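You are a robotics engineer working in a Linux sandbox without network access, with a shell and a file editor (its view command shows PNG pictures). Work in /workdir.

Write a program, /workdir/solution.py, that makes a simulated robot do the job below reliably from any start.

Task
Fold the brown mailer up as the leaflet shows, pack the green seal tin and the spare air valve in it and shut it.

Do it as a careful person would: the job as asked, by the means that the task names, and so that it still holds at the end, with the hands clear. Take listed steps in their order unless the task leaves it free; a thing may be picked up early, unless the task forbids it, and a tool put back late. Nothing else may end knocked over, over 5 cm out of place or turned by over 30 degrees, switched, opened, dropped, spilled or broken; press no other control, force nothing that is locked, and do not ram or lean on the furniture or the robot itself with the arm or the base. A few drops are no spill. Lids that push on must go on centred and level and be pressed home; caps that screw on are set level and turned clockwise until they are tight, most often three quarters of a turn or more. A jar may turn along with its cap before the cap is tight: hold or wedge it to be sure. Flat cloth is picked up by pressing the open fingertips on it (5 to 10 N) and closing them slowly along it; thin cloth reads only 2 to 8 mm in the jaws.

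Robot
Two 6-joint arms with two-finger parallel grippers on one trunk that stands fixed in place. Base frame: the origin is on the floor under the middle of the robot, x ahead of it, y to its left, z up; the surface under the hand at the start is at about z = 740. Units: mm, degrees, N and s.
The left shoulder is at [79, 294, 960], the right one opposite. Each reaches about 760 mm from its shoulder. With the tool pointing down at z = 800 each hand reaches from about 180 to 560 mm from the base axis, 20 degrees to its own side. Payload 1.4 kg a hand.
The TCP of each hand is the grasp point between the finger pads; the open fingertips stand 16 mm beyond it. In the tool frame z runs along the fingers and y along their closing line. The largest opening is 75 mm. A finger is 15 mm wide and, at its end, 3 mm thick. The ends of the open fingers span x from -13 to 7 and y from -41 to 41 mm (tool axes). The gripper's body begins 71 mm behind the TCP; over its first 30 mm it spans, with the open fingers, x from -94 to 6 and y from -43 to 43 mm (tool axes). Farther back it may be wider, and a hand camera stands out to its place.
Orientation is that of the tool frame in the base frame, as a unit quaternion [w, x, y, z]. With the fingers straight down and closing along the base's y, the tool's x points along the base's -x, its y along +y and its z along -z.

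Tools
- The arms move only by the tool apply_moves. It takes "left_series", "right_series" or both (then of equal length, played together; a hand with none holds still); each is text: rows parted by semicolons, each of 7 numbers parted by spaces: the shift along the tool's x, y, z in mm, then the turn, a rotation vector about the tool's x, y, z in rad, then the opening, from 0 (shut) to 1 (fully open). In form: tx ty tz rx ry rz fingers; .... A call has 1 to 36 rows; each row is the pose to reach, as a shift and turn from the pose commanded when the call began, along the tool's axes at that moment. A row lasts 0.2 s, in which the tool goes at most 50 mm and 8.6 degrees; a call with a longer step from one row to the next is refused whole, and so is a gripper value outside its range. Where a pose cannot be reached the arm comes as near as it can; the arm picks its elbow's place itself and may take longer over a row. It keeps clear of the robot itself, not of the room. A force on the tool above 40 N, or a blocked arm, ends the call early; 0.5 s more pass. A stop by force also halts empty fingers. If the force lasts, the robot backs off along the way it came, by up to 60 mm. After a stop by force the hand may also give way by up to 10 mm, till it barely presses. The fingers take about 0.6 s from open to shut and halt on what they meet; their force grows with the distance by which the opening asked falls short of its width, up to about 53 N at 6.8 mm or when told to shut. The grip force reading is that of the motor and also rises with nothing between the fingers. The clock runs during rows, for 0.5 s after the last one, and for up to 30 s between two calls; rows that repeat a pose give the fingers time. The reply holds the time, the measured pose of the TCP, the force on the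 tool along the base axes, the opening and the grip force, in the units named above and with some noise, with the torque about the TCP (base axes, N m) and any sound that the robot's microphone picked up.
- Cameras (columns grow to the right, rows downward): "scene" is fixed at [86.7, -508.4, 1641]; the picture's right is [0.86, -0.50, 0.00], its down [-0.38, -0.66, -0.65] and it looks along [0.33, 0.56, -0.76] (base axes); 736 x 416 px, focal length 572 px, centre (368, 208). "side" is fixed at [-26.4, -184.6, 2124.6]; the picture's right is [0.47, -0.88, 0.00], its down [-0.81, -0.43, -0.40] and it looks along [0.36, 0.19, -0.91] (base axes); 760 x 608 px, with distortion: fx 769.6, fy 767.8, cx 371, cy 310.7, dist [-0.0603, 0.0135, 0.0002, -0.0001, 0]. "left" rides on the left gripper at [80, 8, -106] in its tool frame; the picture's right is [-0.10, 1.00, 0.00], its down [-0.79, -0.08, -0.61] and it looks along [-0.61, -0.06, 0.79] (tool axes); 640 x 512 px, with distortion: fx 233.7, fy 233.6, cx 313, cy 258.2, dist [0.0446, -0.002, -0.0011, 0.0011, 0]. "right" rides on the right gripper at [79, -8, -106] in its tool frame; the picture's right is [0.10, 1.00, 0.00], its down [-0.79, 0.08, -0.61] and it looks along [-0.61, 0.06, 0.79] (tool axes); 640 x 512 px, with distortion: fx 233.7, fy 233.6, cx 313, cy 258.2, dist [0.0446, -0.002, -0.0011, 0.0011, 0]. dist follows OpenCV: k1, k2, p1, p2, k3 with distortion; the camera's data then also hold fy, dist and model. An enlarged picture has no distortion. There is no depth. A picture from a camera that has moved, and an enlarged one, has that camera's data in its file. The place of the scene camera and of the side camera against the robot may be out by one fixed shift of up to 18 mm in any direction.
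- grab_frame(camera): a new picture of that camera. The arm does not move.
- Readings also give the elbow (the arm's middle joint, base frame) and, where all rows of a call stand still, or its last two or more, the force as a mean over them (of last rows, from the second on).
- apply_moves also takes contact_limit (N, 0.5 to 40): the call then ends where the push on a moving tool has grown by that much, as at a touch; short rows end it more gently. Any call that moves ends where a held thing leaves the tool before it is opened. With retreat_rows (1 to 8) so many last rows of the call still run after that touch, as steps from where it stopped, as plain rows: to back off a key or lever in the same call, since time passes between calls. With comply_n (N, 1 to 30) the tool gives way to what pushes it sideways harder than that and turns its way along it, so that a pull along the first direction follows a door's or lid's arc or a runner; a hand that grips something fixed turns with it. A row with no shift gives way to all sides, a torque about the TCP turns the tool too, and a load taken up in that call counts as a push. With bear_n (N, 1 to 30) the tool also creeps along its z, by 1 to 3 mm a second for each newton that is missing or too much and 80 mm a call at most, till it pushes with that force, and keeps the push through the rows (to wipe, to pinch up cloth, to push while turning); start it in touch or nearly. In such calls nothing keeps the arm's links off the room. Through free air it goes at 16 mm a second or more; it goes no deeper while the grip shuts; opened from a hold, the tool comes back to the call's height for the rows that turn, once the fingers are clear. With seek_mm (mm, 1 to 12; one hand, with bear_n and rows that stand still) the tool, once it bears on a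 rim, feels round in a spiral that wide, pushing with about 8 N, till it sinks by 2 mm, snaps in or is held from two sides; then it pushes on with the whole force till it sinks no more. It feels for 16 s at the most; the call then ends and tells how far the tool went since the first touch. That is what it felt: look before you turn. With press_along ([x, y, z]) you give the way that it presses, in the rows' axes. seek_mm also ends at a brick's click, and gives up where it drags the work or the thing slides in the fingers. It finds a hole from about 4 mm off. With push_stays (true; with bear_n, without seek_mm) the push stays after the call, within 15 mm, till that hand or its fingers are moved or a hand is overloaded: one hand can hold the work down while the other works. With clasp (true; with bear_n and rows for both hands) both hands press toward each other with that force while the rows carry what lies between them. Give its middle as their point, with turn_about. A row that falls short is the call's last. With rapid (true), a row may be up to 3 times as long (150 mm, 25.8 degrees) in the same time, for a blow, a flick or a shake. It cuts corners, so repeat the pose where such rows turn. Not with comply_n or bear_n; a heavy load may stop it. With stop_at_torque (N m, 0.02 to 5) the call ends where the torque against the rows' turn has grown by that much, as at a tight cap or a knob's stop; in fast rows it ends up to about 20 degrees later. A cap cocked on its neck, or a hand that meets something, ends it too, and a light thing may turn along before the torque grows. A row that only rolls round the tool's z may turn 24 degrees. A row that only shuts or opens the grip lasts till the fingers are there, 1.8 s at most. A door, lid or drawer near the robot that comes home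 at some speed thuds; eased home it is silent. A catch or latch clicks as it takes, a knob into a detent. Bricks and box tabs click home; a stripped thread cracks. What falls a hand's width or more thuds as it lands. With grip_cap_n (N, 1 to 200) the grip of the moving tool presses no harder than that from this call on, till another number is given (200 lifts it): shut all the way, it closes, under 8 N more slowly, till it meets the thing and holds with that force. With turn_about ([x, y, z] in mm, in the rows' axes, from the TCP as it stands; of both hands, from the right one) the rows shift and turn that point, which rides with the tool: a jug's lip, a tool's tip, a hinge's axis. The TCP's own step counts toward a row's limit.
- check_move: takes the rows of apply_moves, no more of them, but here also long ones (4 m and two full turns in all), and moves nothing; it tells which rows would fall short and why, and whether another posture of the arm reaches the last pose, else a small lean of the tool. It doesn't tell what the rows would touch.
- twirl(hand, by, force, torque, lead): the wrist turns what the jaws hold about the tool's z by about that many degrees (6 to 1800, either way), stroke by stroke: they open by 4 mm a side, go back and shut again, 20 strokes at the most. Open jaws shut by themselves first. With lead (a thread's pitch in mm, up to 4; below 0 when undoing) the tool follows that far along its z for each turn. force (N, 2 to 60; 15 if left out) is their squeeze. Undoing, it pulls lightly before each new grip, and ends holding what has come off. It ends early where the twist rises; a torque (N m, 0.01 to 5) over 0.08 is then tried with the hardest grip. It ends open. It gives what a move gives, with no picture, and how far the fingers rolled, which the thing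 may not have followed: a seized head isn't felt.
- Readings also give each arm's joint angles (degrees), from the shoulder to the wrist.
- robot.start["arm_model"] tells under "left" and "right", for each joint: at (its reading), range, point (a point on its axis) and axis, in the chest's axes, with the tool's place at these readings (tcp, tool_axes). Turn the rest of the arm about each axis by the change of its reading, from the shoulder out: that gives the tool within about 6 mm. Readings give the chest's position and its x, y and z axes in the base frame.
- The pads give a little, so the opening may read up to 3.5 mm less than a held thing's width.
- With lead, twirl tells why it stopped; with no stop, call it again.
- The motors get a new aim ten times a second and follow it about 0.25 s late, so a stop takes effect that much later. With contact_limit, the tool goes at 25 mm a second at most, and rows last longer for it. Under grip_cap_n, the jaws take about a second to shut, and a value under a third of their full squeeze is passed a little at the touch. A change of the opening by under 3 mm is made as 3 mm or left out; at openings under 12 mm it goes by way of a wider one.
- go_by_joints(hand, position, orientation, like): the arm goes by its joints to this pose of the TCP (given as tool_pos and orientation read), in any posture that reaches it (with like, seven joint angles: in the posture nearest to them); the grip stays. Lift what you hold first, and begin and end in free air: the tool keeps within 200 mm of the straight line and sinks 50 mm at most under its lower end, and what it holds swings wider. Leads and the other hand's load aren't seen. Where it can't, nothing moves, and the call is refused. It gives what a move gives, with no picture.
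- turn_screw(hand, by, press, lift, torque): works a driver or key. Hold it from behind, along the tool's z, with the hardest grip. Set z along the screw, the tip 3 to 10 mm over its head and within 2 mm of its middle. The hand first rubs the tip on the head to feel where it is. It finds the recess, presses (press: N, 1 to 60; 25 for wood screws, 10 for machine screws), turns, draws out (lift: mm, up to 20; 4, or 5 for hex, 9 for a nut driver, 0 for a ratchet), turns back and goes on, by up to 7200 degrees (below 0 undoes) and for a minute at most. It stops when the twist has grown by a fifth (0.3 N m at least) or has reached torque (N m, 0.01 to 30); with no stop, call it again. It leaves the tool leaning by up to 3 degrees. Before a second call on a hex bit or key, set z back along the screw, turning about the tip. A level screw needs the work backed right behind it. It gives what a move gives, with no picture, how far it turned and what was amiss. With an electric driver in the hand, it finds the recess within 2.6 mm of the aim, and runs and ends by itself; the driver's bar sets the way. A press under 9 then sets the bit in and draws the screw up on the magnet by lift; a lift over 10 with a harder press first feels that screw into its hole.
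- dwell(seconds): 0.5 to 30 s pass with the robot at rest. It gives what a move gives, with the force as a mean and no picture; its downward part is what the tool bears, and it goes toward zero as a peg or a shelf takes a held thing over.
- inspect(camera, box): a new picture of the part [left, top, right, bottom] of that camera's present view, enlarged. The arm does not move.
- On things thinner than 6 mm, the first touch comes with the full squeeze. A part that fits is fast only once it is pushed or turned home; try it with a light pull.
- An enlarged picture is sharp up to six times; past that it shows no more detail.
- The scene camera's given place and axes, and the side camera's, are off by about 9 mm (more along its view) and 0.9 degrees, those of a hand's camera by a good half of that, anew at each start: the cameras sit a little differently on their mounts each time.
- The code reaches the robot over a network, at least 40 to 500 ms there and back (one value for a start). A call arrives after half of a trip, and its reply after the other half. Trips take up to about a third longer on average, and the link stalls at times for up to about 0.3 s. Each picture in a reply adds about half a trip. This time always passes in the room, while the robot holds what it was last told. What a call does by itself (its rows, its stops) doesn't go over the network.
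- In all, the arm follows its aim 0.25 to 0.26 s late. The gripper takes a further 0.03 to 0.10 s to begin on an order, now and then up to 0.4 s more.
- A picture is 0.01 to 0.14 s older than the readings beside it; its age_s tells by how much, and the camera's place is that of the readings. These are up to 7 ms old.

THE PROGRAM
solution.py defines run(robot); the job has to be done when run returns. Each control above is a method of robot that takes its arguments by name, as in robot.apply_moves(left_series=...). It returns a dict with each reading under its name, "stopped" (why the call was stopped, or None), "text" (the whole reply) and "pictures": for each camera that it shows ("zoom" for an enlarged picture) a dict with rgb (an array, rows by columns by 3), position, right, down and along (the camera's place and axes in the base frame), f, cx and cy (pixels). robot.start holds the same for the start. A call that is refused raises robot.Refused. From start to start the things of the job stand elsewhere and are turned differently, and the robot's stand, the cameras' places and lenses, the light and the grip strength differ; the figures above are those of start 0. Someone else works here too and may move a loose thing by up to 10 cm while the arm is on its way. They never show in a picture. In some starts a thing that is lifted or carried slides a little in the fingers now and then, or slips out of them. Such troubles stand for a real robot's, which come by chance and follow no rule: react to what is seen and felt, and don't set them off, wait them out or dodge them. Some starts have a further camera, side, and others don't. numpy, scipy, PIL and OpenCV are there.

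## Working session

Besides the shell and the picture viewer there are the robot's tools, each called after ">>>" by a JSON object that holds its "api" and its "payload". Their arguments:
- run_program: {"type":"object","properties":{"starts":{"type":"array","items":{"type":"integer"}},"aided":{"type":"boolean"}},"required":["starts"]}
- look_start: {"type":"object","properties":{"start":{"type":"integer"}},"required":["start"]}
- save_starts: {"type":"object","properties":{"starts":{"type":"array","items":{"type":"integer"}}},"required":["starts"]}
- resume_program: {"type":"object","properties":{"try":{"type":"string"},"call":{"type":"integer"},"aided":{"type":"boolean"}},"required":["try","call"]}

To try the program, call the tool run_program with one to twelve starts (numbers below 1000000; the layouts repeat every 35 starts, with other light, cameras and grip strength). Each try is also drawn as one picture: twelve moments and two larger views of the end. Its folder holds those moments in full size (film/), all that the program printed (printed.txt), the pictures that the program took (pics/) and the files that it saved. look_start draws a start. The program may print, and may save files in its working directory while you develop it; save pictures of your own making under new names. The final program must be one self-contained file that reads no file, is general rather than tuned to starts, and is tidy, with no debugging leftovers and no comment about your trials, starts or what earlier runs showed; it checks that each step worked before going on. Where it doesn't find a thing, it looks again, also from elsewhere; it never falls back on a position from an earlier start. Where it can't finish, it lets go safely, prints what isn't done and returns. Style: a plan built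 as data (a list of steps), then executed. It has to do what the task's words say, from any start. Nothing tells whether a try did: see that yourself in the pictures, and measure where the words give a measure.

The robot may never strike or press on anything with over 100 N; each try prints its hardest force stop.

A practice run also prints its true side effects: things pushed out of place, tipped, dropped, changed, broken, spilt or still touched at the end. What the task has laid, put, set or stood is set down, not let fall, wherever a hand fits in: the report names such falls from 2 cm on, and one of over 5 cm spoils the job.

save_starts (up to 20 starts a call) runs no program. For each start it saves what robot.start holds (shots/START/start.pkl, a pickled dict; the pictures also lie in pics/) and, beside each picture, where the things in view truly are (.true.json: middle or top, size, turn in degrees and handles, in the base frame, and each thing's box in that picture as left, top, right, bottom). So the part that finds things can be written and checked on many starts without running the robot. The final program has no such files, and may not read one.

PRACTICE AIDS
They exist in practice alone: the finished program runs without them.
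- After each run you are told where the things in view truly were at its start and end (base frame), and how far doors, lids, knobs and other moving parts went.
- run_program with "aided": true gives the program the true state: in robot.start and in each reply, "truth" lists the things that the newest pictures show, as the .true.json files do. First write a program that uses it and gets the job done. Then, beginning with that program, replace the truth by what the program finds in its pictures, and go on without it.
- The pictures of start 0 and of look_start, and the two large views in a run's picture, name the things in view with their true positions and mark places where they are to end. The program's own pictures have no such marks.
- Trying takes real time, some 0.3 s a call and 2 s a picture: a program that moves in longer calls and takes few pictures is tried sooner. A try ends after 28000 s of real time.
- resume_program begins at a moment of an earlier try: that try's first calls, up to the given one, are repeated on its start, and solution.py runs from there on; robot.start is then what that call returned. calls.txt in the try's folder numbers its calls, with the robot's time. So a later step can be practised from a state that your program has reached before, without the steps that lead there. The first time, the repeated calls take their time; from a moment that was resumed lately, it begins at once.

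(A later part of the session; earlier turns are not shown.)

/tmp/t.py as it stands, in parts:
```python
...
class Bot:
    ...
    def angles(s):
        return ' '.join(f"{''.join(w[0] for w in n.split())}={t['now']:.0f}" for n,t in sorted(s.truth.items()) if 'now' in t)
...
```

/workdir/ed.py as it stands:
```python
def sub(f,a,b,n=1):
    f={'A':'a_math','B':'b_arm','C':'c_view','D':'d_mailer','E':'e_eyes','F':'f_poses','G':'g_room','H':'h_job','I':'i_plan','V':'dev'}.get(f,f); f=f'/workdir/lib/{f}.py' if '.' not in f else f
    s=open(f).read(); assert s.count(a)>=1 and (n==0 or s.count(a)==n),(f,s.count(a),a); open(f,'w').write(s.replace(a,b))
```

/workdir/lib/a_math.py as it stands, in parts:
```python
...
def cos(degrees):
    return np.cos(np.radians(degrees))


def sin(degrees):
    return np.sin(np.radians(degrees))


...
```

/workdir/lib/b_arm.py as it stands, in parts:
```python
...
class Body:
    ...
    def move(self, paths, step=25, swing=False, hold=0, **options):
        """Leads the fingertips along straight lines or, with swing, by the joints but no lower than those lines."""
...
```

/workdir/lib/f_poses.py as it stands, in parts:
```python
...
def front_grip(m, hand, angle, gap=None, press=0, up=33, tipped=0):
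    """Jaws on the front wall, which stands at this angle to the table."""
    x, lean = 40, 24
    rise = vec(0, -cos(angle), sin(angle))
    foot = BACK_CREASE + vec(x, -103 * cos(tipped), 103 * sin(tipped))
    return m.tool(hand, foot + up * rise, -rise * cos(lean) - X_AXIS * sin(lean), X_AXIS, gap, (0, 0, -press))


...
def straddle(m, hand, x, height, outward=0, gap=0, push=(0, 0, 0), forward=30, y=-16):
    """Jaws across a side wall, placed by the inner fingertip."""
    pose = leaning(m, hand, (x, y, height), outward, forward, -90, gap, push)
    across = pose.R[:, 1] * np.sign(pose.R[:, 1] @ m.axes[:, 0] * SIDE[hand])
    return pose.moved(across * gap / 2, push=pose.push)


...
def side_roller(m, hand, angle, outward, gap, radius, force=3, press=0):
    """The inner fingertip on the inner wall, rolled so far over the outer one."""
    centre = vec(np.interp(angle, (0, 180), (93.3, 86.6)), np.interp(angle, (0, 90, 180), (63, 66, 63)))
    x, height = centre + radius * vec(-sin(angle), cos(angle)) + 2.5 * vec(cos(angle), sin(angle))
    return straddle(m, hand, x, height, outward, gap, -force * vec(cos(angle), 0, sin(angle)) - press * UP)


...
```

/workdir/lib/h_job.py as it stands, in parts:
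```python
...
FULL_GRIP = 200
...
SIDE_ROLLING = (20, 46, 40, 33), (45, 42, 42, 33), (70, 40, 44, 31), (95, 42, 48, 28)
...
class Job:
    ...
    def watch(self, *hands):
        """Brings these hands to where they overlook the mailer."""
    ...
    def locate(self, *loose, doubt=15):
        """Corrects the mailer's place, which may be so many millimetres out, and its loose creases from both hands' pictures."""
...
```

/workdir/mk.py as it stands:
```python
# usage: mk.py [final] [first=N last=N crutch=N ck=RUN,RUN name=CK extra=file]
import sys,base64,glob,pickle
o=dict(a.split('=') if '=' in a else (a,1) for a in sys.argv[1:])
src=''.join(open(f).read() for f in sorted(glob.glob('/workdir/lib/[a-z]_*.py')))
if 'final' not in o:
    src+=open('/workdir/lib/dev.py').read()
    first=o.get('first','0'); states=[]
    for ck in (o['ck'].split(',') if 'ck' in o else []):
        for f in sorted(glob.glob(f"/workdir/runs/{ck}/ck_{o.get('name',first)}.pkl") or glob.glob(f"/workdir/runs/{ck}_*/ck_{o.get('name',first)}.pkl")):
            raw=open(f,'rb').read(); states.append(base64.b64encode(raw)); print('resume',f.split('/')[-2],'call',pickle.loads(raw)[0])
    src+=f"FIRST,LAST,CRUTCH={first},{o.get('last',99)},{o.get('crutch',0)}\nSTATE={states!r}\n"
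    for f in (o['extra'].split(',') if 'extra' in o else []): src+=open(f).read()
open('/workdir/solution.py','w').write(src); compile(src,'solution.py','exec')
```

```bash
cd /workdir; cat > /tmp/e.py <<'EOF'
from ed import sub
sub('V', "'BAD' * (mis > 0.07))", "'BAD' if mis > 0.07 else '')")
sub('F', '''def side_grip(m, hand, height''', '''def side_retaker(m, hand, angle, radius, outward, gap):
    """Wide jaws round a rolled side that has sprung open; the outer fingertip is under its outer wall, raised so far."""
    x, height = 93.3 + radius * cos(angle) + 4 * sin(angle), 1.5 + radius * sin(angle) - 4 * cos(angle)
    return straddle(m, hand, x - gap * cos(outward), height + gap * sin(outward), outward, gap)


def side_grip(m, hand, height''')
sub('H', '''SIDE_SETTING = (115''', '''SIDE_RETAKING = (22, 55, 55, 75), (42, 50, 55, 75), (60, 44, 52, 72), (75, 38, 47, 62), (88, 34, 42, 50)
SIDE_SETTING = (115''')
sub('H', '''        m.angles.update({hand + " outer": 89, hand + " top": 90, hand + " inner": 12, hand + " front ear": 89, hand + " back ear": 89})
        self.locate()
        for row in SIDE_SETTING:
            self.move({hand: side_roller(m, hand, *row)}, step=4)
''', '''        m.angles.update({hand + " outer": 89, hand + " top": 90, hand + " inner": 12, hand + " front ear": 89, hand + " back ear": 89})
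        self.locate()
        self.set_side(hand)

    def set_side(self, hand):
        for row in SIDE_SETTING:
            self.move({hand: side_roller(self.mailer, hand, *row)}, step=4)
        self.mailer.angles.update({hand + " outer": 90, hand + " top": 85, hand + " inner": 95})

    def retake_side(self, hand):
        """Rolls a side in again that has sprung open."""
        m = self.mailer
        self.move({hand: side_retaker(m, hand, 26, 125, 55, 75)}, step=30, swing=True, grip_cap_n=FULL_GRIP)
        self.move({hand: [side_retaker(m, hand, *row) for row in SIDE_RETAKING] + [side_roller(m, hand, *SIDE_ROLLING[-1])]}, step=7)
        self.set_side(hand)
''')
sub('H', '''        m.angles.update({hand + " outer": 90, hand + " top": 85, hand + " inner": 95})
        for attempt''', '''        for attempt''')
sub('H', '''                self.move({hand: side_grip(m, hand, 100, 30, y=-56)}, step=30, swing=True)
                self.move({hand: side_grip(m, hand, 36, 30)}, step=12)
        else:''', '''                self.retake_side(hand)
        else:''')
sub('H', '''        self.watch(hand)
        self.locate("back")
        self.move({hand: clear_of_front}''', '''        m.angles.update({hand + " outer": 42, hand + " top": 43, hand + " inner": 68})
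        self.watch(hand)
        self.locate("back", hand + " outer")
        self.move({hand: clear_of_front}''')
sub('H', 'max(0, 89 - m.angles["back"])', 'max(0, 87.5 - m.angles["back"])')
sub('H', 'front_grip(m, hand, 91, press=6)', 'front_grip(m, hand, 90, press=6)')
EOF
python3 -c "exec(open('/tmp/e.py').read())"; cat x/e.py x/t.py; python3 mk.py first=9 last=11 ck=142_start25 extra=x/t.py,x/e.py
```

```text
T=('stroke_side','straighten_walls'); TH=HANDS; TNM=('front','back','right top','right inner'); CAM='scene'; SPLIT=False
_ls=Job.roll_side
def lock_side(self,hand):
    m=self.mailer
    self.move({RIGHT: front_grip(m, RIGHT, 86, 40, up=75).moved(m.axes@(35,-10,0))}, step=35, swing=True)
    self.move({RIGHT: front_grip(m, RIGHT, 86, 40)}, step=15)
    self.move({RIGHT: front_grip(m, RIGHT, 86, 0)}, hold=2)
    self.move({LEFT: self.body.aimed(LEFT)}, hold=3, grip_cap_n=3)
    self.move({RIGHT: front_grip(m, RIGHT, 80, 0, 4)}, step=3, hold=2); tr('pulled')
    self.move({LEFT: self.body.aimed(LEFT)}, hold=3, grip_cap_n=200)
    self.move({RIGHT: self.body.pose(RIGHT).moved(gap=40)}, hold=2); self.move({RIGHT: front_grip(m, RIGHT, 80, 40, up=75).moved(m.axes@(35,-10,0))}); tr('spoilt')
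    self.watch(RIGHT); self.locate()
    _ls(self,hand)
PLAN[9].action=lock_side
# generic tracer: set T=(functions), TH=(hands), TNM=(angle names), SPLIT, CAM
T=(); TH=HANDS; TNM=(); SPLIT=True; CAM='scene'
def tr(tag):
    b, m = JOB.body, JOB.mailer
    SPY.grab_frame(camera=CAM)
    F = lambda h: (vec(*b.reply[h + '_wrist_force']) @ m.axes).round().astype(int)
    if 'gauge' not in JOB.__dict__: JOB.gauge = m.place - SPY.place(m.tipped); JOB.gauge[2] = wrap(JOB.gauge[2])
    P = Mailer(SPY.place(m.tipped)); P.place += JOB.__dict__.get('gauge', 0)
    log(tag, *[f"{h[0]}{P.local(b.pose(h).tip).round().astype(int)} lag{(b.lag(h) @ m.axes).round().astype(int)} F{F(h)} g{b.gap(h):.0f}" for h in TH],
        *[f"{abbr(n)}={SPY.truth[n]['now']:.0f}" + ('' if SPY.fresh(n) else '?') for n in TNM if n in SPY.truth], 'd', m.local(P.point((0, 0, 0)))[:2].round().astype(int), f"{wrap(P.place[2] - m.place[2]):.0f}", f"t{SPY.truth['brown mailer']['tilt']}" if not m.tipped and SPY.truth['brown mailer']['tilt'] > 1 else '')
def move_split(self, paths, *a, **k):
    c = caller()
    if not (c and c.split(':')[0] in T and inspect.currentframe().f_back.f_code.co_name != 'settle'): return _move(self, paths, *a, **k)
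    paths = {h: p if isinstance(p, list) else [p] for h, p in paths.items()}; n = max(map(len, paths.values()))
    if not SPLIT or n == 1:
        _move(self, paths, *a, **k); return tr(c[-4:])
    for i in range(n):
        _move(self, {h: p[min(i, len(p) - 1)] for h, p in paths.items()}, *a, **(k if i == n - 1 else {**k, 'hold': 0})); tr(f'{c[-4:]}.{i}')
Body.move = move_split
resume 142_start25 call 270
```

```bash
cd /workdir; sed -i "1s/.*/T=('retake_side','set_side'); TH=(RIGHT,); TNM=('front','back','right outer','right top','right inner'); CAM='scene'; SPLIT=True/" x/e.py; python3 mk.py first=9 last=11 ck=142_start25 extra=x/t.py,x/e.py
```

```text
resume 142_start25 call 270
```

>>> {"api": "resume_program", "payload": {"try": "142_start25", "call": 270, "aided": true}}

```text
start 25: the program ran to its end; ended at 632 s after 94 calls; force stops 0; side effects: parcel right side is still touched; parcel right inner is still touched; picture: runs/151_start25/film.png
truly, at the start (base frame, mm): brown mailer middle [519.0, 11.0, 741.0], turned 59.0 degrees; green seal tin middle [512.0, 458.0, 748.0], turned 0.0 degrees; brown mailer inside top [515.0, 13.0, 743.0], turned 59.0 degrees; spare air valve middle [598.0, -277.0, 749.0], turned -143.0 degrees; brown mailer tuck flap middle [314.0, 135.0, 741.0], turned to -0.0 degrees (shut 90.0, open 0.0); brown mailer lid middle [380.0, 95.0, 741.0], turned to -0.0 degrees (shut 90.0, open 0.0); brown mailer right lid wing middle [434.0, 184.0, 741.0], turned to 0.0 degrees (shut 90.0, open 0.0); brown mailer left lid wing middle [326.0, 6.0, 741.0], turned to 0.0 degrees (shut 90.0, open 0.0); brown mailer back wall middle [448.0, 53.0, 741.0], turned to -0.0 degrees (shut 90.0, open 0.0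); brown mailer right back ear middle [508.0, 149.0, 741.0], turned to 0.0 degrees (shut 90.0, open 0.0); brown mailer left back ear middle [391.0, -44.0, 741.0], turned to 0.0 degrees (shut 90.0, open 0.0); brown mailer right outer wall middle [583.0, 117.0, 741.0], turned to -0.0 degrees (shut 90.0, open 0.0); brown mailer left inner wall middle [420.0, -153.0, 741.0], turned to -0.0 degrees (shut 90.0, open 0.0); brown mailer left outer wall middle [454.0, -95.0, 741.0], turned to -0.0 degrees (shut 90.0, open 0.0); brown mailer right wall top middle [600.0, 146.0, 741.0], turned to -0.0 degrees (shut 90.0, open 0.0); brown mailer left wall top middle [437.0, -124.0, 741.0], turned to -0.0 degrees (shut 90.0, open 0.0)
truly, at the end (base frame, mm): brown mailer middle [435.0, 3.0, 741.0], turned -89.0 degrees; green seal tin middle [512.0, 458.0, 748.0], turned 0.0 degrees; brown mailer inside top [439.0, 3.0, 743.0], turned -89.0 degrees; spare air valve middle [428.0, -409.0, 749.0], turned 176.0 degrees; brown mailer right front ear middle [406.0, -88.0, 771.0], turned to 89.8 degrees (shut 90.0, open 0.0); brown mailer right wall top middle [436.0, -87.0, 803.0], turned to 78.8 degrees (shut 90.0, open 0.0); brown mailer right inner wall middle [436.0, -84.0, 774.0], turned to 101.5 degrees (shut 90.0, open 0.0); brown mailer right outer wall middle [436.0, -91.0, 772.0], turned to 90.3 degrees (shut 90.0, open 0.0); brown mailer front wall middle [382.0, 2.0, 772.0], turned to 88.5 degrees (shut 90.0, open 0.0); brown mailer right lid wing middle [486.0, -101.0, 853.0], turned to 0.1 degrees (shut 90.0, open 0.0); brown mailer back wall middle [485.0, 3.0, 772.0], turned to 91.2 degrees (shut 90.0, open 0.0); brown mailer lid middle [485.0, 3.0, 852.0], turned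 to -0.8 degrees (shut 90.0, open 0.0); brown mailer left front ear middle [403.0, 92.0, 771.0], turned to 91.2 degrees (shut 90.0, open 0.0); brown mailer left lid wing middle [482.0, 108.0, 852.0], turned to 1.2 degrees (shut 90.0, open 0.0); brown mailer tuck flap middle [484.0, 3.0, 929.0], turned to 0.1 degrees (shut 90.0, open 0.0); brown mailer left back ear middle [461.0, 93.0, 770.0], turned to 91.0 degrees (shut 90.0, open 0.0)
truly, parts that move: brown mailer tuck flap turns from 90 (shut) to 0 (open) degrees: -0 at the start, -0 to 0.2 on the way, 0.1 at the end; brown mailer lid turns from 90 (shut) to 0 (open) degrees: -0 at the start, -1.1 to 1.5 on the way, -0.8 at the end; brown mailer right lid wing turns from 90 (shut) to 0 (open) degrees: 0 at the start, 0 to 0.2 on the way, 0.1 at the end; brown mailer left lid wing turns from 90 (shut) to 0 (open) degrees: 0 at the start, 0 to 1.4 on the way, 1.2 at the end; brown mailer back wall turns from 90 (shut) to 0 (open) degrees: -0 at the start, -0 to 136.9 on the way, 91.2 at the end; brown mailer right back ear turns from 90 (shut) to 0 (open) degrees: 0 at the start, -2 to 149.4 on the way, 90 at the end; brown mailer left back ear turns from 90 (shut) to 0 (open) degrees: 0 at the start, -0.1 to 157.1 on the way, 91 at the end; brown mailer right outer wall turns from 90 (shut) to 0 (open) degrees: -0 at the start, -2.4 to 90.4 on the way, 90.3 at the end
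DONE 631s
```

```bash
cd /workdir; cut -c1-170 runs/151*/log.txt | tail -40
```

```text
 270  501 == 9 roll the right side in
 276  510 pulled r[ 36 -56  36] lag[-2  3  2] F[-2  4  6] g2 front=80 back=91 RO=0 d [2 2] 0 
 280  515 spoilt r[ 70 -76  77] lag[-3  0  2] F[-3  4 -2] g40 front=80 back=91 RO=0 d [2 2] 0 
 283  518  loc lock_side:2095 [439   0 -87] err [0 2 0] LFE=90 front=80 RBE=88  mis 0.02 
 296  539  loc roll_side:1689 [435   0 -89] err [-1  4  0] LFE=90 front=81 RFE=97  mis 0.05 
 298  541 1694 r[ 76 -13  44] lag[-1  4  1] F[0 4 0] g44 front=81 back=90 RO=90 RT=84 RI=24 d [4 1] -0 
 300  543 1694 r[ 78 -13  41] lag[-2  3  2] F[ 0  1 -1] g34 front=81 back=91 RO=90 RT=82 RI=46 d [3 1] -0 
 302  545 1694 r[ 83 -13  36] lag[-1  2  2] F[ 4 -5  6] g22 front=81 back=91 RO=90 RT=82 RI=76 d [2 1] -1 
 302  545 == 10 lock the right side
 313  564  loc straighten_walls:1710 [436   2 -90] err [-1  2  1] front=81 back=91(-1) RI=105 RT=74  mis 0.03 
 328  585  loc straighten_walls:1725 [435   4 -89] err [-1  1  0] LFE=91 front=88 back=91(-1) RI=105 RT=74  mis 0.04 
 330  590 1700 r[185 -13  85] lag[1 4 1] F[-1 -3  3] g75 front=88 back=91 RO=90 RT=74 RI=105 d [1 1] -0 
 332  593 1701.0 r[123 -16  49] lag[0 0 0] F[2 1 4] g75 front=88 back=91 RO=90 RT=74 RI=105 d [1 1] -0 
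 334  595 1701.1 r[110 -15  64] lag[0 1 1] F[ 1  4 -6] g75 front=88 back=91 RO=90 RT=74 RI=105 d [1 1] -0 
 336  597 1701.2 r[ 95 -15  66] lag[0 1 0] F[ 1  3 -4] g72 front=88 back=91 RO=90 RT=74 RI=105 d [2 1] -0 
 338  599 1701.3 r[ 83 -16  62] lag[0 0 2] F[ 0  5 -4] g62 front=88 back=91 RO=90 RT=74 RI=105 d [2 1] -0 
 340  600 1701.4 r[ 77 -17  54] lag[0 0 2] F[-1  2 -4] g50 front=88 back=91 RO=90 RT=74 RI=105 d [2 1] -0 
 342  602 1701.5 r[ 82 -18  43] lag[ 5 -2 -7] F[ 0 -1  3] g47 front=88 back=91 RO=90 RT=74 RI=105 d [2 1] -0 
 344  604 1694 r[ 86 -18  38] lag[ 7 -2 -5] F[-1  0 -5] g44 front=88 back=91 RO=90 RT=74 RI=105 d [2 1] -0 
 346  606 1694 r[ 82 -17  38] lag[ 2  0 -1] F[ 0  0 -5] g36 front=88 back=91 RO=90 RT=74 RI=105 d [2 1] -0 
 348  608 1694 r[ 85 -15  34] lag[1 2 0] F[ 3 -5  2] g22 front=88 back=91 RO=90 RT=74 RI=105 d [1 1] -0 
 351  615    HEAR stroke_side:1744 heard: click
 364  631  loc lock_side:1774 [435   3 -89] err [-1  0  0] LFE=91 front=88  mis 0.03 
 364  631 PRINT DONE 631s
```

```bash
cd /workdir; python3 mk.py
```

```text
(no output)
```

>>> {"api": "run_program", "payload": {"starts": [80,88,89,92,93,95,98,100,70,71,72,73]}}

```text
start 80: the program ran to its end; ended at 801 s after 520 calls; force stops 0; side effects: none; picture: runs/152_start80/film.png
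truly, at the start (base frame, mm): brown mailer middle [517.0, 24.0, 741.0], turned 73.0 degrees; green seal tin middle [496.0, 315.0, 748.0], turned -101.0 degrees; brown mailer inside top [514.0, 25.0, 743.0], turned 73.0 degrees; spare air valve middle [716.0, -259.0, 749.0], turned -33.0 degrees; brown mailer left inner wall middle [461.0, -158.0, 741.0], turned to -0.0 degrees (shut 90.0, open 0.0); brown mailer right lid wing middle [393.0, 172.0, 741.0], turned to 0.0 degrees (shut 90.0, open 0.0)
truly, at the end (base frame, mm): brown mailer middle [446.0, -13.0, 741.0], turned -110.0 degrees; green seal tin middle [460.0, 9.0, 751.0], turned -121.0 degrees; spare air valve middle [435.0, -46.0, 752.0], turned -19.0 degrees; brown mailer right wall top middle [415.0, -98.0, 803.0], turned to 86.3 degrees (shut 90.0, open 0.0); brown mailer right front ear middle [388.0, -88.0, 771.0], turned to 89.5 degrees (shut 90.0, open 0.0); brown mailer right outer wall middle [414.0, -101.0, 772.0], turned to 89.6 degrees (shut 90.0, open 0.0); brown mailer right inner wall middle [417.0, -95.0, 773.0], turned to 93.0 degrees (shut 90.0, open 0.0); brown mailer right lid wing middle [420.0, -89.0, 778.0], turned to 94.3 degrees (shut 90.0, open 0.0); brown mailer right back ear middle [442.0, -108.0, 770.0], turned to 89.5 degrees (shut 90.0, open 0.0); brown mailer left front ear middle [449.0, 81.0, 771.0], turned to 89.5 degrees (shut 90.0, open 0.0); brown mailer left wall top middle [477.0, 71.0, 803.0], turned to 80.7 degrees (shut 90.0, open 0.0); brown mailer left outer wall middle [478.0, 75.0, 772.0], turned to 89.6 degrees (shut 90.0, open 0.0); brown mailer left inner wall middle [476.0, 68.0, 774.0], turned to 98.5 degrees (shut 90.0, open 0.0); brown mailer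 front wall middle [397.0, 4.0, 772.0], turned to 89.2 degrees (shut 90.0, open 0.0); brown mailer tuck flap middle [400.0, 3.0, 771.0], turned to 88.1 degrees (shut 90.0, open 0.0); brown mailer lid middle [446.0, -13.0, 800.0], turned to 91.5 degrees (shut 90.0, open 0.0)
truly, parts that move: brown mailer left inner wall turns from 90 (shut) to 0 (open) degrees: -0 at the start, -0 to 111.1 on the way, 98.5 at the end; brown mailer right lid wing turns from 90 (shut) to 0 (open) degrees: 0 at the start, 0 to 161.3 on the way, 94.3 at the end; brown mailer tuck flap turns from 90 (shut) to 0 (open) degrees: -0 at the start, -0.5 to 111.1 on the way, 88.1 at the end; brown mailer lid turns from 90 (shut) to 0 (open) degrees: -0 at the start, -1.1 to 91.5 on the way, 91.5 at the end; brown mailer right back ear turns from 90 (shut) to 0 (open) degrees: 0 at the start, -2.8 to 152.1 on the way, 89.5 at the end; brown mailer back wall turns from 90 (shut) to 0 (open) degrees: -0 at the start, -0 to 137.1 on the way, 91.2 at the end; brown mailer left lid wing turns from 90 (shut) to 0 (open) degrees: 0 at the start, 0 to 162.1 on the way, 94.7 at the end; brown mailer right outer wall turns from 90 (shut) to 0 (open) degrees: -0 at the start, -2.4 to 90.4 on the way, 89.6 at the end
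DONE 800s

start 88: the program ran to its end; ended at 1030 s after 576 calls; force stops 0; side effects: none; picture: runs/152_start88/film.png
truly, at the start (base frame, mm): brown mailer middle [490.0, -124.0, 741.0], turned 119.0 degrees; green seal tin middle [311.0, 140.0, 748.0], turned -163.0 degrees; brown mailer inside top [486.0, -126.0, 743.0], turned 119.0 degrees; spare air valve middle [452.0, -477.0, 749.0], turned -10.0 degrees; brown mailer right lid wing middle [297.0, -111.0, 741.0], turned to 0.0 degrees (shut 90.0, open 0.0); brown mailer right back ear middle [365.0, -64.0, 741.0], turned to 0.0 degrees (shut 90.0, open 0.0); brown mailer right inner wall middle [398.0, 43.0, 741.0], turned to -0.0 degrees (shut 90.0, open 0.0); brown mailer right wall top middle [414.0, 14.0, 741.0], turned to -0.0 degrees (shut 90.0, open 0.0); brown mailer tuck flap middle [280.0, -239.0, 741.0], turned to -0.0 degrees (shut 90.0, open 0.0); brown mailer right outer wall middle [430.0, -16.0, 741.0], turned to -0.0 degrees (shut 90.0, open 0.0); brown mailer lid middle [347.0, -202.0, 741.0], turned to -0.0 degrees (shut 90.0, open 0.0); brown mailer left lid wing middle [397.0, -294.0, 741.0], turned to 0.0 degrees (shut 90.0, open 0.0); brown mailer back wall middle [418.0, -164.0, 741.0], turned to -0.0 degrees (shut 90.0, open 0.0); brown mailer left back ear middle [473.0, -262.0, 741.0], turned to 0.0 degrees (shut 90.0, open 0.0); brown mailer right front ear middle [506.0, 13.0, 741.0], turned to -0.0 degrees (shut 90.0, open 0.0); brown mailer left outer wall middle [549.0, -233.0, 741.0], turned to -0.0 degrees (shut 90.0, open 0.0)
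truly, at the end (base frame, mm): brown mailer middle [697.0, -89.0, 741.0], turned -90.0 degrees; green seal tin middle [686.0, -62.0, 751.0], turned -135.0 degrees; brown mailer inside top [701.0, -89.0, 743.0], turned -90.0 degrees; spare air valve middle [681.0, -129.0, 752.0], turned 0.0 degrees; leaflet middle [638.0, 310.0, 873.0], turned -91.0 degrees; brown mailer tuck flap middle [652.0, -89.0, 867.0], turned to 57.2 degrees (shut 90.0, open 0.0); brown mailer right front ear middle [668.0, -179.0, 770.0], turned to 89.5 degrees (shut 90.0, open 0.0); brown mailer right lid wing middle [697.0, -169.0, 822.0], turned to 94.1 degrees (shut 90.0, open 0.0); brown mailer right wall top middle [697.0, -179.0, 803.0], turned to 86.3 degrees (shut 90.0, open 0.0); brown mailer front wall middle [646.0, -89.0, 772.0], turned to 90.5 degrees (shut 90.0, open 0.0); brown mailer right outer wall middle [697.0, -183.0, 772.0], turned to 89.6 degrees (shut 90.0, open 0.0); brown mailer right inner wall middle [697.0, -175.0, 773.0], turned to 93.0 degrees (shut 90.0, open 0.0); brown mailer left front ear middle [668.0, 1.0, 770.0], turned to 89.5 degrees (shut 90.0, open 0.0); brown mailer left lid wing middle [697.0, -8.0, 822.0], turned to 92.8 degrees (shut 90.0, open 0.0); brown mailer left wall top middle [697.0, 1.0, 803.0], turned to 81.3 degrees (shut 90.0, open 0.0)
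truly, parts that move: brown mailer right lid wing turns from 90 (shut) to 0 (open) degrees: 0 at the start, 0 to 160.9 on the way, 94.1 at the end; brown mailer right back ear turns from 90 (shut) to 0 (open) degrees: 0 at the start, -0.1 to 156.6 on the way, 89.4 at the end; brown mailer right inner wall turns from 90 (shut) to 0 (open) degrees: -0 at the start, -0 to 108.8 on the way, 93 at the end; brown mailer right wall top turns from 90 (shut) to 0 (open) degrees: -0 at the start, -0.1 to 98.6 on the way, 86.3 at the end; brown mailer tuck flap turns from 90 (shut) to 0 (open) degrees: -0 at the start, -0.5 to 105.4 on the way, 57.2 at the end; brown mailer right outer wall turns from 90 (shut) to 0 (open) degrees: -0 at the start, -1.3 to 90.4 on the way, 89.6 at the end; brown mailer lid turns from 90 (shut) to 0 (open) degrees: -0 at the start, -1.1 to 88.1 on the way, 45.1 at the end; brown mailer left lid wing turns from 90 (shut) to 0 (open) degrees: 0 at the start, 0 to 158.5 on the way, 92.8 at the end
tuck the flap in: the flap is not behind the front wall
tuck the flap in: the mailer does not look as it should
tuck the flap in: the flap is not behind the front wall
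NOT DONE 18 tuck the flap in

start 89: the program ran to its end; ended at 988 s after 561 calls; force stops 0; side effects: none; picture: runs/152_start89/film.png
truly, at the start (base frame, mm): brown mailer middle [422.0, -174.0, 741.0], turned -24.0 degrees; green seal tin middle [275.0, 237.0, 748.0], turned -75.0 degrees; brown mailer inside top [423.0, -170.0, 743.0], turned -24.0 degrees; spare air valve middle [301.0, -398.0, 749.0], turned 10.0 degrees; brown mailer left inner wall middle [247.0, -97.0, 741.0], turned to -0.0 degrees (shut 90.0, open 0.0); brown mailer left back ear middle [352.0, -55.0, 741.0], turned to 0.0 degrees (shut 90.0, open 0.0); brown mailer left wall top middle [278.0, -110.0, 741.0], turned to -0.0 degrees (shut 90.0, open 0.0); brown mailer left lid wing middle [393.0, 17.0, 741.0], turned to 0.0 degrees (shut 90.0, open 0.0); brown mailer left outer wall middle [309.0, -124.0, 741.0], turned to -0.0 degrees (shut 90.0, open 0.0); brown mailer left front ear middle [286.0, -202.0, 741.0], turned to -0.0 degrees (shut 90.0, open 0.0); brown mailer front wall middle [389.0, -249.0, 741.0], turned to 0.0 degrees (shut 90.0, open 0.0); brown mailer back wall middle [455.0, -99.0, 741.0], turned to -0.0 degrees (shut 90.0, open 0.0); brown mailer lid middle [488.0, -26.0, 741.0], turned to -0.0 degrees (shut 90.0, open 0.0); brown mailer right front ear middle [492.0, -293.0, 741.0], turned to -0.0 degrees (shut 90.0, open 0.0); brown mailer tuck flap middle [519.0, 44.0, 741.0], turned to -0.0 degrees (shut 90.0, open 0.0); brown mailer right outer wall middle [535.0, -225.0, 741.0], turned to -0.0 degrees (shut 90.0, open 0.0)
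truly, at the end (base frame, mm): brown mailer middle [436.0, -13.0, 741.0], turned -111.0 degrees; green seal tin middle [444.0, 15.0, 751.0], turned -48.0 degrees; spare air valve middle [422.0, -43.0, 752.0], turned -20.0 degrees; brown mailer right wall top middle [403.0, -97.0, 803.0], turned to 83.3 degrees (shut 90.0, open 0.0); brown mailer right outer wall middle [402.0, -100.0, 772.0], turned to 89.6 degrees (shut 90.0, open 0.0); brown mailer right front ear middle [376.0, -87.0, 771.0], turned to 89.5 degrees (shut 90.0, open 0.0); brown mailer right inner wall middle [405.0, -94.0, 774.0], turned to 96.0 degrees (shut 90.0, open 0.0); brown mailer right lid wing middle [408.0, -88.0, 778.0], turned to 94.8 degrees (shut 90.0, open 0.0); brown mailer left front ear middle [441.0, 81.0, 771.0], turned to 89.5 degrees (shut 90.0, open 0.0); brown mailer left wall top middle [468.0, 71.0, 803.0], turned to 79.6 degrees (shut 90.0, open 0.0); brown mailer left outer wall middle [470.0, 74.0, 772.0], turned to 89.6 degrees (shut 90.0, open 0.0); brown mailer left inner wall middle [467.0, 67.0, 774.0], turned to 99.6 degrees (shut 90.0, open 0.0); brown mailer left lid wing middle [466.0, 61.0, 778.0], turned to 94.3 degrees (shut 90.0, open 0.0); brown mailer front wall middle [387.0, 6.0, 772.0], turned to 89.2 degrees (shut 90.0, open 0.0); brown mailer tuck flap middle [390.0, 4.0, 771.0], turned to 88.1 degrees (shut 90.0, open 0.0); brown mailer lid middle [436.0, -13.0, 800.0], turned to 91.5 degrees (shut 90.0, open 0.0)
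truly, parts that move: brown mailer left inner wall turns from 90 (shut) to 0 (open) degrees: -0 at the start, -0 to 111 on the way, 99.6 at the end; brown mailer left back ear turns from 90 (shut) to 0 (open) degrees: 0 at the start, -0.2 to 155.4 on the way, 89.5 at the end; brown mailer left wall top turns from 90 (shut) to 0 (open) degrees: -0 at the start, -0 to 99.3 on the way, 79.6 at the end; brown mailer left lid wing turns from 90 (shut) to 0 (open) degrees: 0 at the start, 0 to 160.8 on the way, 94.3 at the end; brown mailer left outer wall turns from 90 (shut) to 0 (open) degrees: -0 at the start, -1.6 to 90.4 on the way, 89.6 at the end; brown mailer left front ear turns from 90 (shut) to 0 (open) degrees: -0 at the start, -20.4 to 165.5 on the way, 89.5 at the end; brown mailer front wall turns from 90 (shut) to 0 (open) degrees: 0 at the start, -4 to 145.4 on the way, 89.2 at the end; brown mailer back wall turns from 90 (shut) to 0 (open) degrees: -0 at the start, -0 to 136.7 on the way, 91.2 at the end
make room: the tin: the tin is not in the jaws
DONE 987s

start 92: the program ran to its end; ended at 966 s after 589 calls; force stops 0; side effects: none; picture: runs/152_start92/film.png
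truly, at the start (base frame, mm): brown mailer middle [489.0, 186.0, 741.0], turned 13.0 degrees; green seal tin middle [543.0, 441.0, 748.0], turned 146.0 degrees; brown mailer inside top [488.0, 190.0, 743.0], turned 13.0 degrees; spare air valve middle [455.0, -147.0, 749.0], turned 176.0 degrees; brown mailer left lid wing middle [351.0, 321.0, 741.0], turned to 0.0 degrees (shut 90.0, open 0.0); brown mailer tuck flap middle [435.0, 419.0, 741.0], turned to -0.0 degrees (shut 90.0, open 0.0); brown mailer lid middle [452.0, 345.0, 741.0], turned to -0.0 degrees (shut 90.0, open 0.0); brown mailer left back ear middle [361.0, 240.0, 741.0], turned to 0.0 degrees (shut 90.0, open 0.0)
truly, at the end (base frame, mm): brown mailer middle [448.0, -17.0, 741.0], turned -113.0 degrees; green seal tin middle [453.0, 11.0, 751.0], turned 123.0 degrees; brown mailer inside top [452.0, -18.0, 743.0], turned -113.0 degrees; spare air valve middle [428.0, -44.0, 752.0], turned 155.0 degrees; brown mailer right wall top middle [413.0, -100.0, 803.0], turned to 83.5 degrees (shut 90.0, open 0.0); brown mailer right outer wall middle [412.0, -103.0, 772.0], turned to 89.6 degrees (shut 90.0, open 0.0); brown mailer right front ear middle [386.0, -89.0, 771.0], turned to 89.4 degrees (shut 90.0, open 0.0); brown mailer right inner wall middle [415.0, -97.0, 774.0], turned to 95.8 degrees (shut 90.0, open 0.0); brown mailer right lid wing middle [418.0, -91.0, 778.0], turned to 95.0 degrees (shut 90.0, open 0.0); brown mailer right back ear middle [439.0, -111.0, 770.0], turned to 89.5 degrees (shut 90.0, open 0.0); brown mailer left front ear middle [456.0, 78.0, 771.0], turned to 89.5 degrees (shut 90.0, open 0.0); brown mailer left wall top middle [483.0, 66.0, 803.0], turned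 to 80.2 degrees (shut 90.0, open 0.0); brown mailer left outer wall middle [484.0, 69.0, 772.0], turned to 89.6 degrees (shut 90.0, open 0.0); brown mailer left inner wall middle [481.0, 63.0, 774.0], turned to 99.0 degrees (shut 90.0, open 0.0); brown mailer left lid wing middle [480.0, 56.0, 778.0], turned to 95.2 degrees (shut 90.0, open 0.0); brown mailer front wall middle [400.0, 3.0, 772.0], turned to 89.2 degrees (shut 90.0, open 0.0)
truly, parts that move: brown mailer left lid wing turns from 90 (shut) to 0 (open) degrees: 0 at the start, 0 to 162.5 on the way, 95.2 at the end; brown mailer tuck flap turns from 90 (shut) to 0 (open) degrees: -0 at the start, -0.7 to 127.1 on the way, 88.1 at the end; brown mailer lid turns from 90 (shut) to 0 (open) degrees: -0 at the start, -1.3 to 91.5 on the way, 91.5 at the end; brown mailer left back ear turns from 90 (shut) to 0 (open) degrees: 0 at the start, -0.2 to 161.3 on the way, 89.5 at the end; brown mailer left wall top turns from 90 (shut) to 0 (open) degrees: -0 at the start, -0 to 99 on the way, 80.2 at the end; brown mailer left inner wall turns from 90 (shut) to 0 (open) degrees: -0 at the start, -0 to 111 on the way, 99 at the end; brown mailer left outer wall turns from 90 (shut) to 0 (open) degrees: -0 at the start, -1.9 to 90.4 on the way, 89.6 at the end; brown mailer back wall turns from 90 (shut) to 0 (open) degrees: -0 at the start, -0 to 137 on the way, 91.2 at the end
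DONE 966s

start 93: the program ran to its end; ended at 895 s after 569 calls; force stops 0; side effects: none; picture: runs/152_start93/film.png
truly, at the start (base frame, mm): brown mailer middle [352.0, 67.0, 741.0], turned -2.0 degrees; green seal tin middle [358.0, 433.0, 748.0], turned 112.0 degrees; brown mailer inside top [352.0, 71.0, 743.0], turned -2.0 degrees; spare air valve middle [497.0, -167.0, 749.0], turned -153.0 degrees; brown mailer tuck flap middle [362.0, 306.0, 741.0], turned to -0.0 degrees (shut 90.0, open 0.0); leaflet middle [591.0, 441.0, 873.0], turned -90.0 degrees; brown mailer left lid wing middle [254.0, 234.0, 741.0], turned to 0.0 degrees (shut 90.0, open 0.0); brown mailer lid middle [359.0, 230.0, 741.0], turned to -0.0 degrees (shut 90.0, open 0.0); brown mailer front wall middle [349.0, -14.0, 741.0], turned to 0.0 degrees (shut 90.0, open 0.0)
truly, at the end (base frame, mm): brown mailer middle [449.0, -12.0, 741.0], turned -109.0 degrees; green seal tin middle [458.0, 11.0, 751.0], turned 94.0 degrees; brown mailer inside top [453.0, -14.0, 743.0], turned -109.0 degrees; spare air valve middle [439.0, -39.0, 752.0], turned 157.0 degrees; brown mailer right wall top middle [420.0, -97.0, 803.0], turned to 85.7 degrees (shut 90.0, open 0.0); brown mailer right front ear middle [392.0, -88.0, 771.0], turned to 89.5 degrees (shut 90.0, open 0.0); brown mailer right outer wall middle [418.0, -101.0, 772.0], turned to 89.6 degrees (shut 90.0, open 0.0); brown mailer right inner wall middle [421.0, -94.0, 773.0], turned to 93.6 degrees (shut 90.0, open 0.0); brown mailer right lid wing middle [424.0, -89.0, 778.0], turned to 94.4 degrees (shut 90.0, open 0.0); brown mailer right back ear middle [446.0, -107.0, 770.0], turned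 to 89.5 degrees (shut 90.0, open 0.0); brown mailer left front ear middle [451.0, 82.0, 771.0], turned to 89.5 degrees (shut 90.0, open 0.0); brown mailer left wall top middle [479.0, 73.0, 803.0], turned to 81.4 degrees (shut 90.0, open 0.0); brown mailer left outer wall middle [480.0, 76.0, 772.0], turned to 89.6 degrees (shut 90.0, open 0.0); brown mailer left inner wall middle [478.0, 69.0, 774.0], turned to 97.9 degrees (shut 90.0, open 0.0); brown mailer left lid wing middle [477.0, 63.0, 778.0], turned to 94.5 degrees (shut 90.0, open 0.0); brown mailer front wall middle [400.0, 5.0, 772.0], turned to 89.2 degrees (shut 90.0, open 0.0)
truly, parts that move: brown mailer tuck flap turns from 90 (shut) to 0 (open) degrees: -0 at the start, -1 to 122.4 on the way, 88.1 at the end; brown mailer left lid wing turns from 90 (shut) to 0 (open) degrees: 0 at the start, 0 to 161.5 on the way, 94.5 at the end; brown mailer lid turns from 90 (shut) to 0 (open) degrees: -0 at the start, -1.1 to 91.5 on the way, 91.5 at the end; brown mailer front wall turns from 90 (shut) to 0 (open) degrees: 0 at the start, -3.9 to 146.5 on the way, 89.2 at the end; brown mailer back wall turns from 90 (shut) to 0 (open) degrees: -0 at the start, -0 to 136.6 on the way, 91.2 at the end; brown mailer left back ear turns from 90 (shut) to 0 (open) degrees: 0 at the start, -0.2 to 156.4 on the way, 89.5 at the end; brown mailer right lid wing turns from 90 (shut) to 0 (open) degrees: 0 at the start, 0 to 161.3 on the way, 94.4 at the end; brown mailer left outer wall turns from 90 (shut) to 0 (open) degrees: -0 at the start, -1.4 to 90.4 on the way, 89.6 at the end
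DONE 895s

start 95: the program ran to its end; ended at 811 s after 525 calls; force stops 0; side effects: none; picture: runs/152_start95/film.png
truly, at the start (base frame, mm): brown mailer middle [519.0, 11.0, 741.0], turned 59.0 degrees; green seal tin middle [512.0, 458.0, 748.0], turned 0.0 degrees; brown mailer inside top [515.0, 13.0, 743.0], turned 59.0 degrees; spare air valve middle [598.0, -277.0, 749.0], turned -143.0 degrees; brown mailer tuck flap middle [314.0, 135.0, 741.0], turned to -0.0 degrees (shut 90.0, open 0.0); brown mailer lid middle [380.0, 95.0, 741.0], turned to -0.0 degrees (shut 90.0, open 0.0); brown mailer right lid wing middle [434.0, 184.0, 741.0], turned to 0.0 degrees (shut 90.0, open 0.0); brown mailer back wall middle [448.0, 53.0, 741.0], turned to -0.0 degrees (shut 90.0, open 0.0); brown mailer right back ear middle [508.0, 149.0, 741.0], turned to 0.0 degrees (shut 90.0, open 0.0); brown mailer left lid wing middle [326.0, 6.0, 741.0], turned to 0.0 degrees (shut 90.0, open 0.0); brown mailer left back ear middle [391.0, -44.0, 741.0], turned to 0.0 degrees (shut 90.0, open 0.0); brown mailer right outer wall middle [583.0, 117.0, 741.0], turned to -0.0 degrees (shut 90.0, open 0.0); brown mailer right wall top middle [600.0, 146.0, 741.0], turned to -0.0 degrees (shut 90.0, open 0.0); brown mailer right inner wall middle [618.0, 174.0, 741.0], turned to -0.0 degrees (shut 90.0, open 0.0); brown mailer left outer wall middle [454.0, -95.0, 741.0], turned to -0.0 degrees (shut 90.0, open 0.0); brown mailer left wall top middle [437.0, -124.0, 741.0], turned to -0.0 degrees (shut 90.0, open 0.0)
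truly, at the end (base frame, mm): brown mailer middle [445.0, -13.0, 741.0], turned -110.0 degrees; green seal tin middle [453.0, 14.0, 751.0], turned -19.0 degrees; brown mailer inside top [449.0, -14.0, 743.0], turned -110.0 degrees; spare air valve middle [430.0, -40.0, 752.0], turned 156.0 degrees; brown mailer right wall top middle [415.0, -98.0, 803.0], turned to 81.8 degrees (shut 90.0, open 0.0); brown mailer right outer wall middle [413.0, -101.0, 772.0], turned to 89.6 degrees (shut 90.0, open 0.0); brown mailer right front ear middle [387.0, -88.0, 771.0], turned to 89.5 degrees (shut 90.0, open 0.0); brown mailer right inner wall middle [416.0, -94.0, 774.0], turned to 97.5 degrees (shut 90.0, open 0.0); brown mailer right lid wing middle [419.0, -89.0, 778.0], turned to 94.6 degrees (shut 90.0, open 0.0); brown mailer right back ear middle [441.0, -107.0, 770.0], turned to 89.5 degrees (shut 90.0, open 0.0); brown mailer left front ear middle [448.0, 82.0, 771.0], turned to 89.5 degrees (shut 90.0, open 0.0); brown mailer left wall top middle [475.0, 72.0, 803.0], turned to 82.4 degrees (shut 90.0, open 0.0); brown mailer left outer wall middle [476.0, 75.0, 772.0], turned to 89.6 degrees (shut 90.0, open 0.0); brown mailer left inner wall middle [474.0, 69.0, 774.0], turned to 96.9 degrees (shut 90.0, open 0.0); brown mailer left lid wing middle [473.0, 63.0, 778.0], turned to 93.0 degrees (shut 90.0, open 0.0); brown mailer front wall middle [396.0, 5.0, 772.0], turned to 89.2 degrees (shut 90.0, open 0.0)
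truly, parts that move: brown mailer tuck flap turns from 90 (shut) to 0 (open) degrees: -0 at the start, -0.3 to 122 on the way, 88.1 at the end; brown mailer lid turns from 90 (shut) to 0 (open) degrees: -0 at the start, -1.4 to 91.5 on the way, 91.5 at the end; brown mailer right lid wing turns from 90 (shut) to 0 (open) degrees: 0 at the start, 0 to 162 on the way, 94.6 at the end; brown mailer back wall turns from 90 (shut) to 0 (open) degrees: -0 at the start, -0.1 to 137.2 on the way, 91.2 at the end; brown mailer right back ear turns from 90 (shut) to 0 (open) degrees: 0 at the start, -5 to 152.1 on the way, 89.5 at the end; brown mailer left lid wing turns from 90 (shut) to 0 (open) degrees: 0 at the start, 0 to 159.2 on the way, 93 at the end; brown mailer left back ear turns from 90 (shut) to 0 (open) degrees: 0 at the start, -0.2 to 152.7 on the way, 89.5 at the end; brown mailer right outer wall turns from 90 (shut) to 0 (open) degrees: -0 at the start, -2.3 to 90.4 on the way, 89.6 at the end
DONE 811s

start 98: the program ran to its end; ended at 861 s after 559 calls; force stops 0; side effects: none; picture: runs/152_start98/film.png
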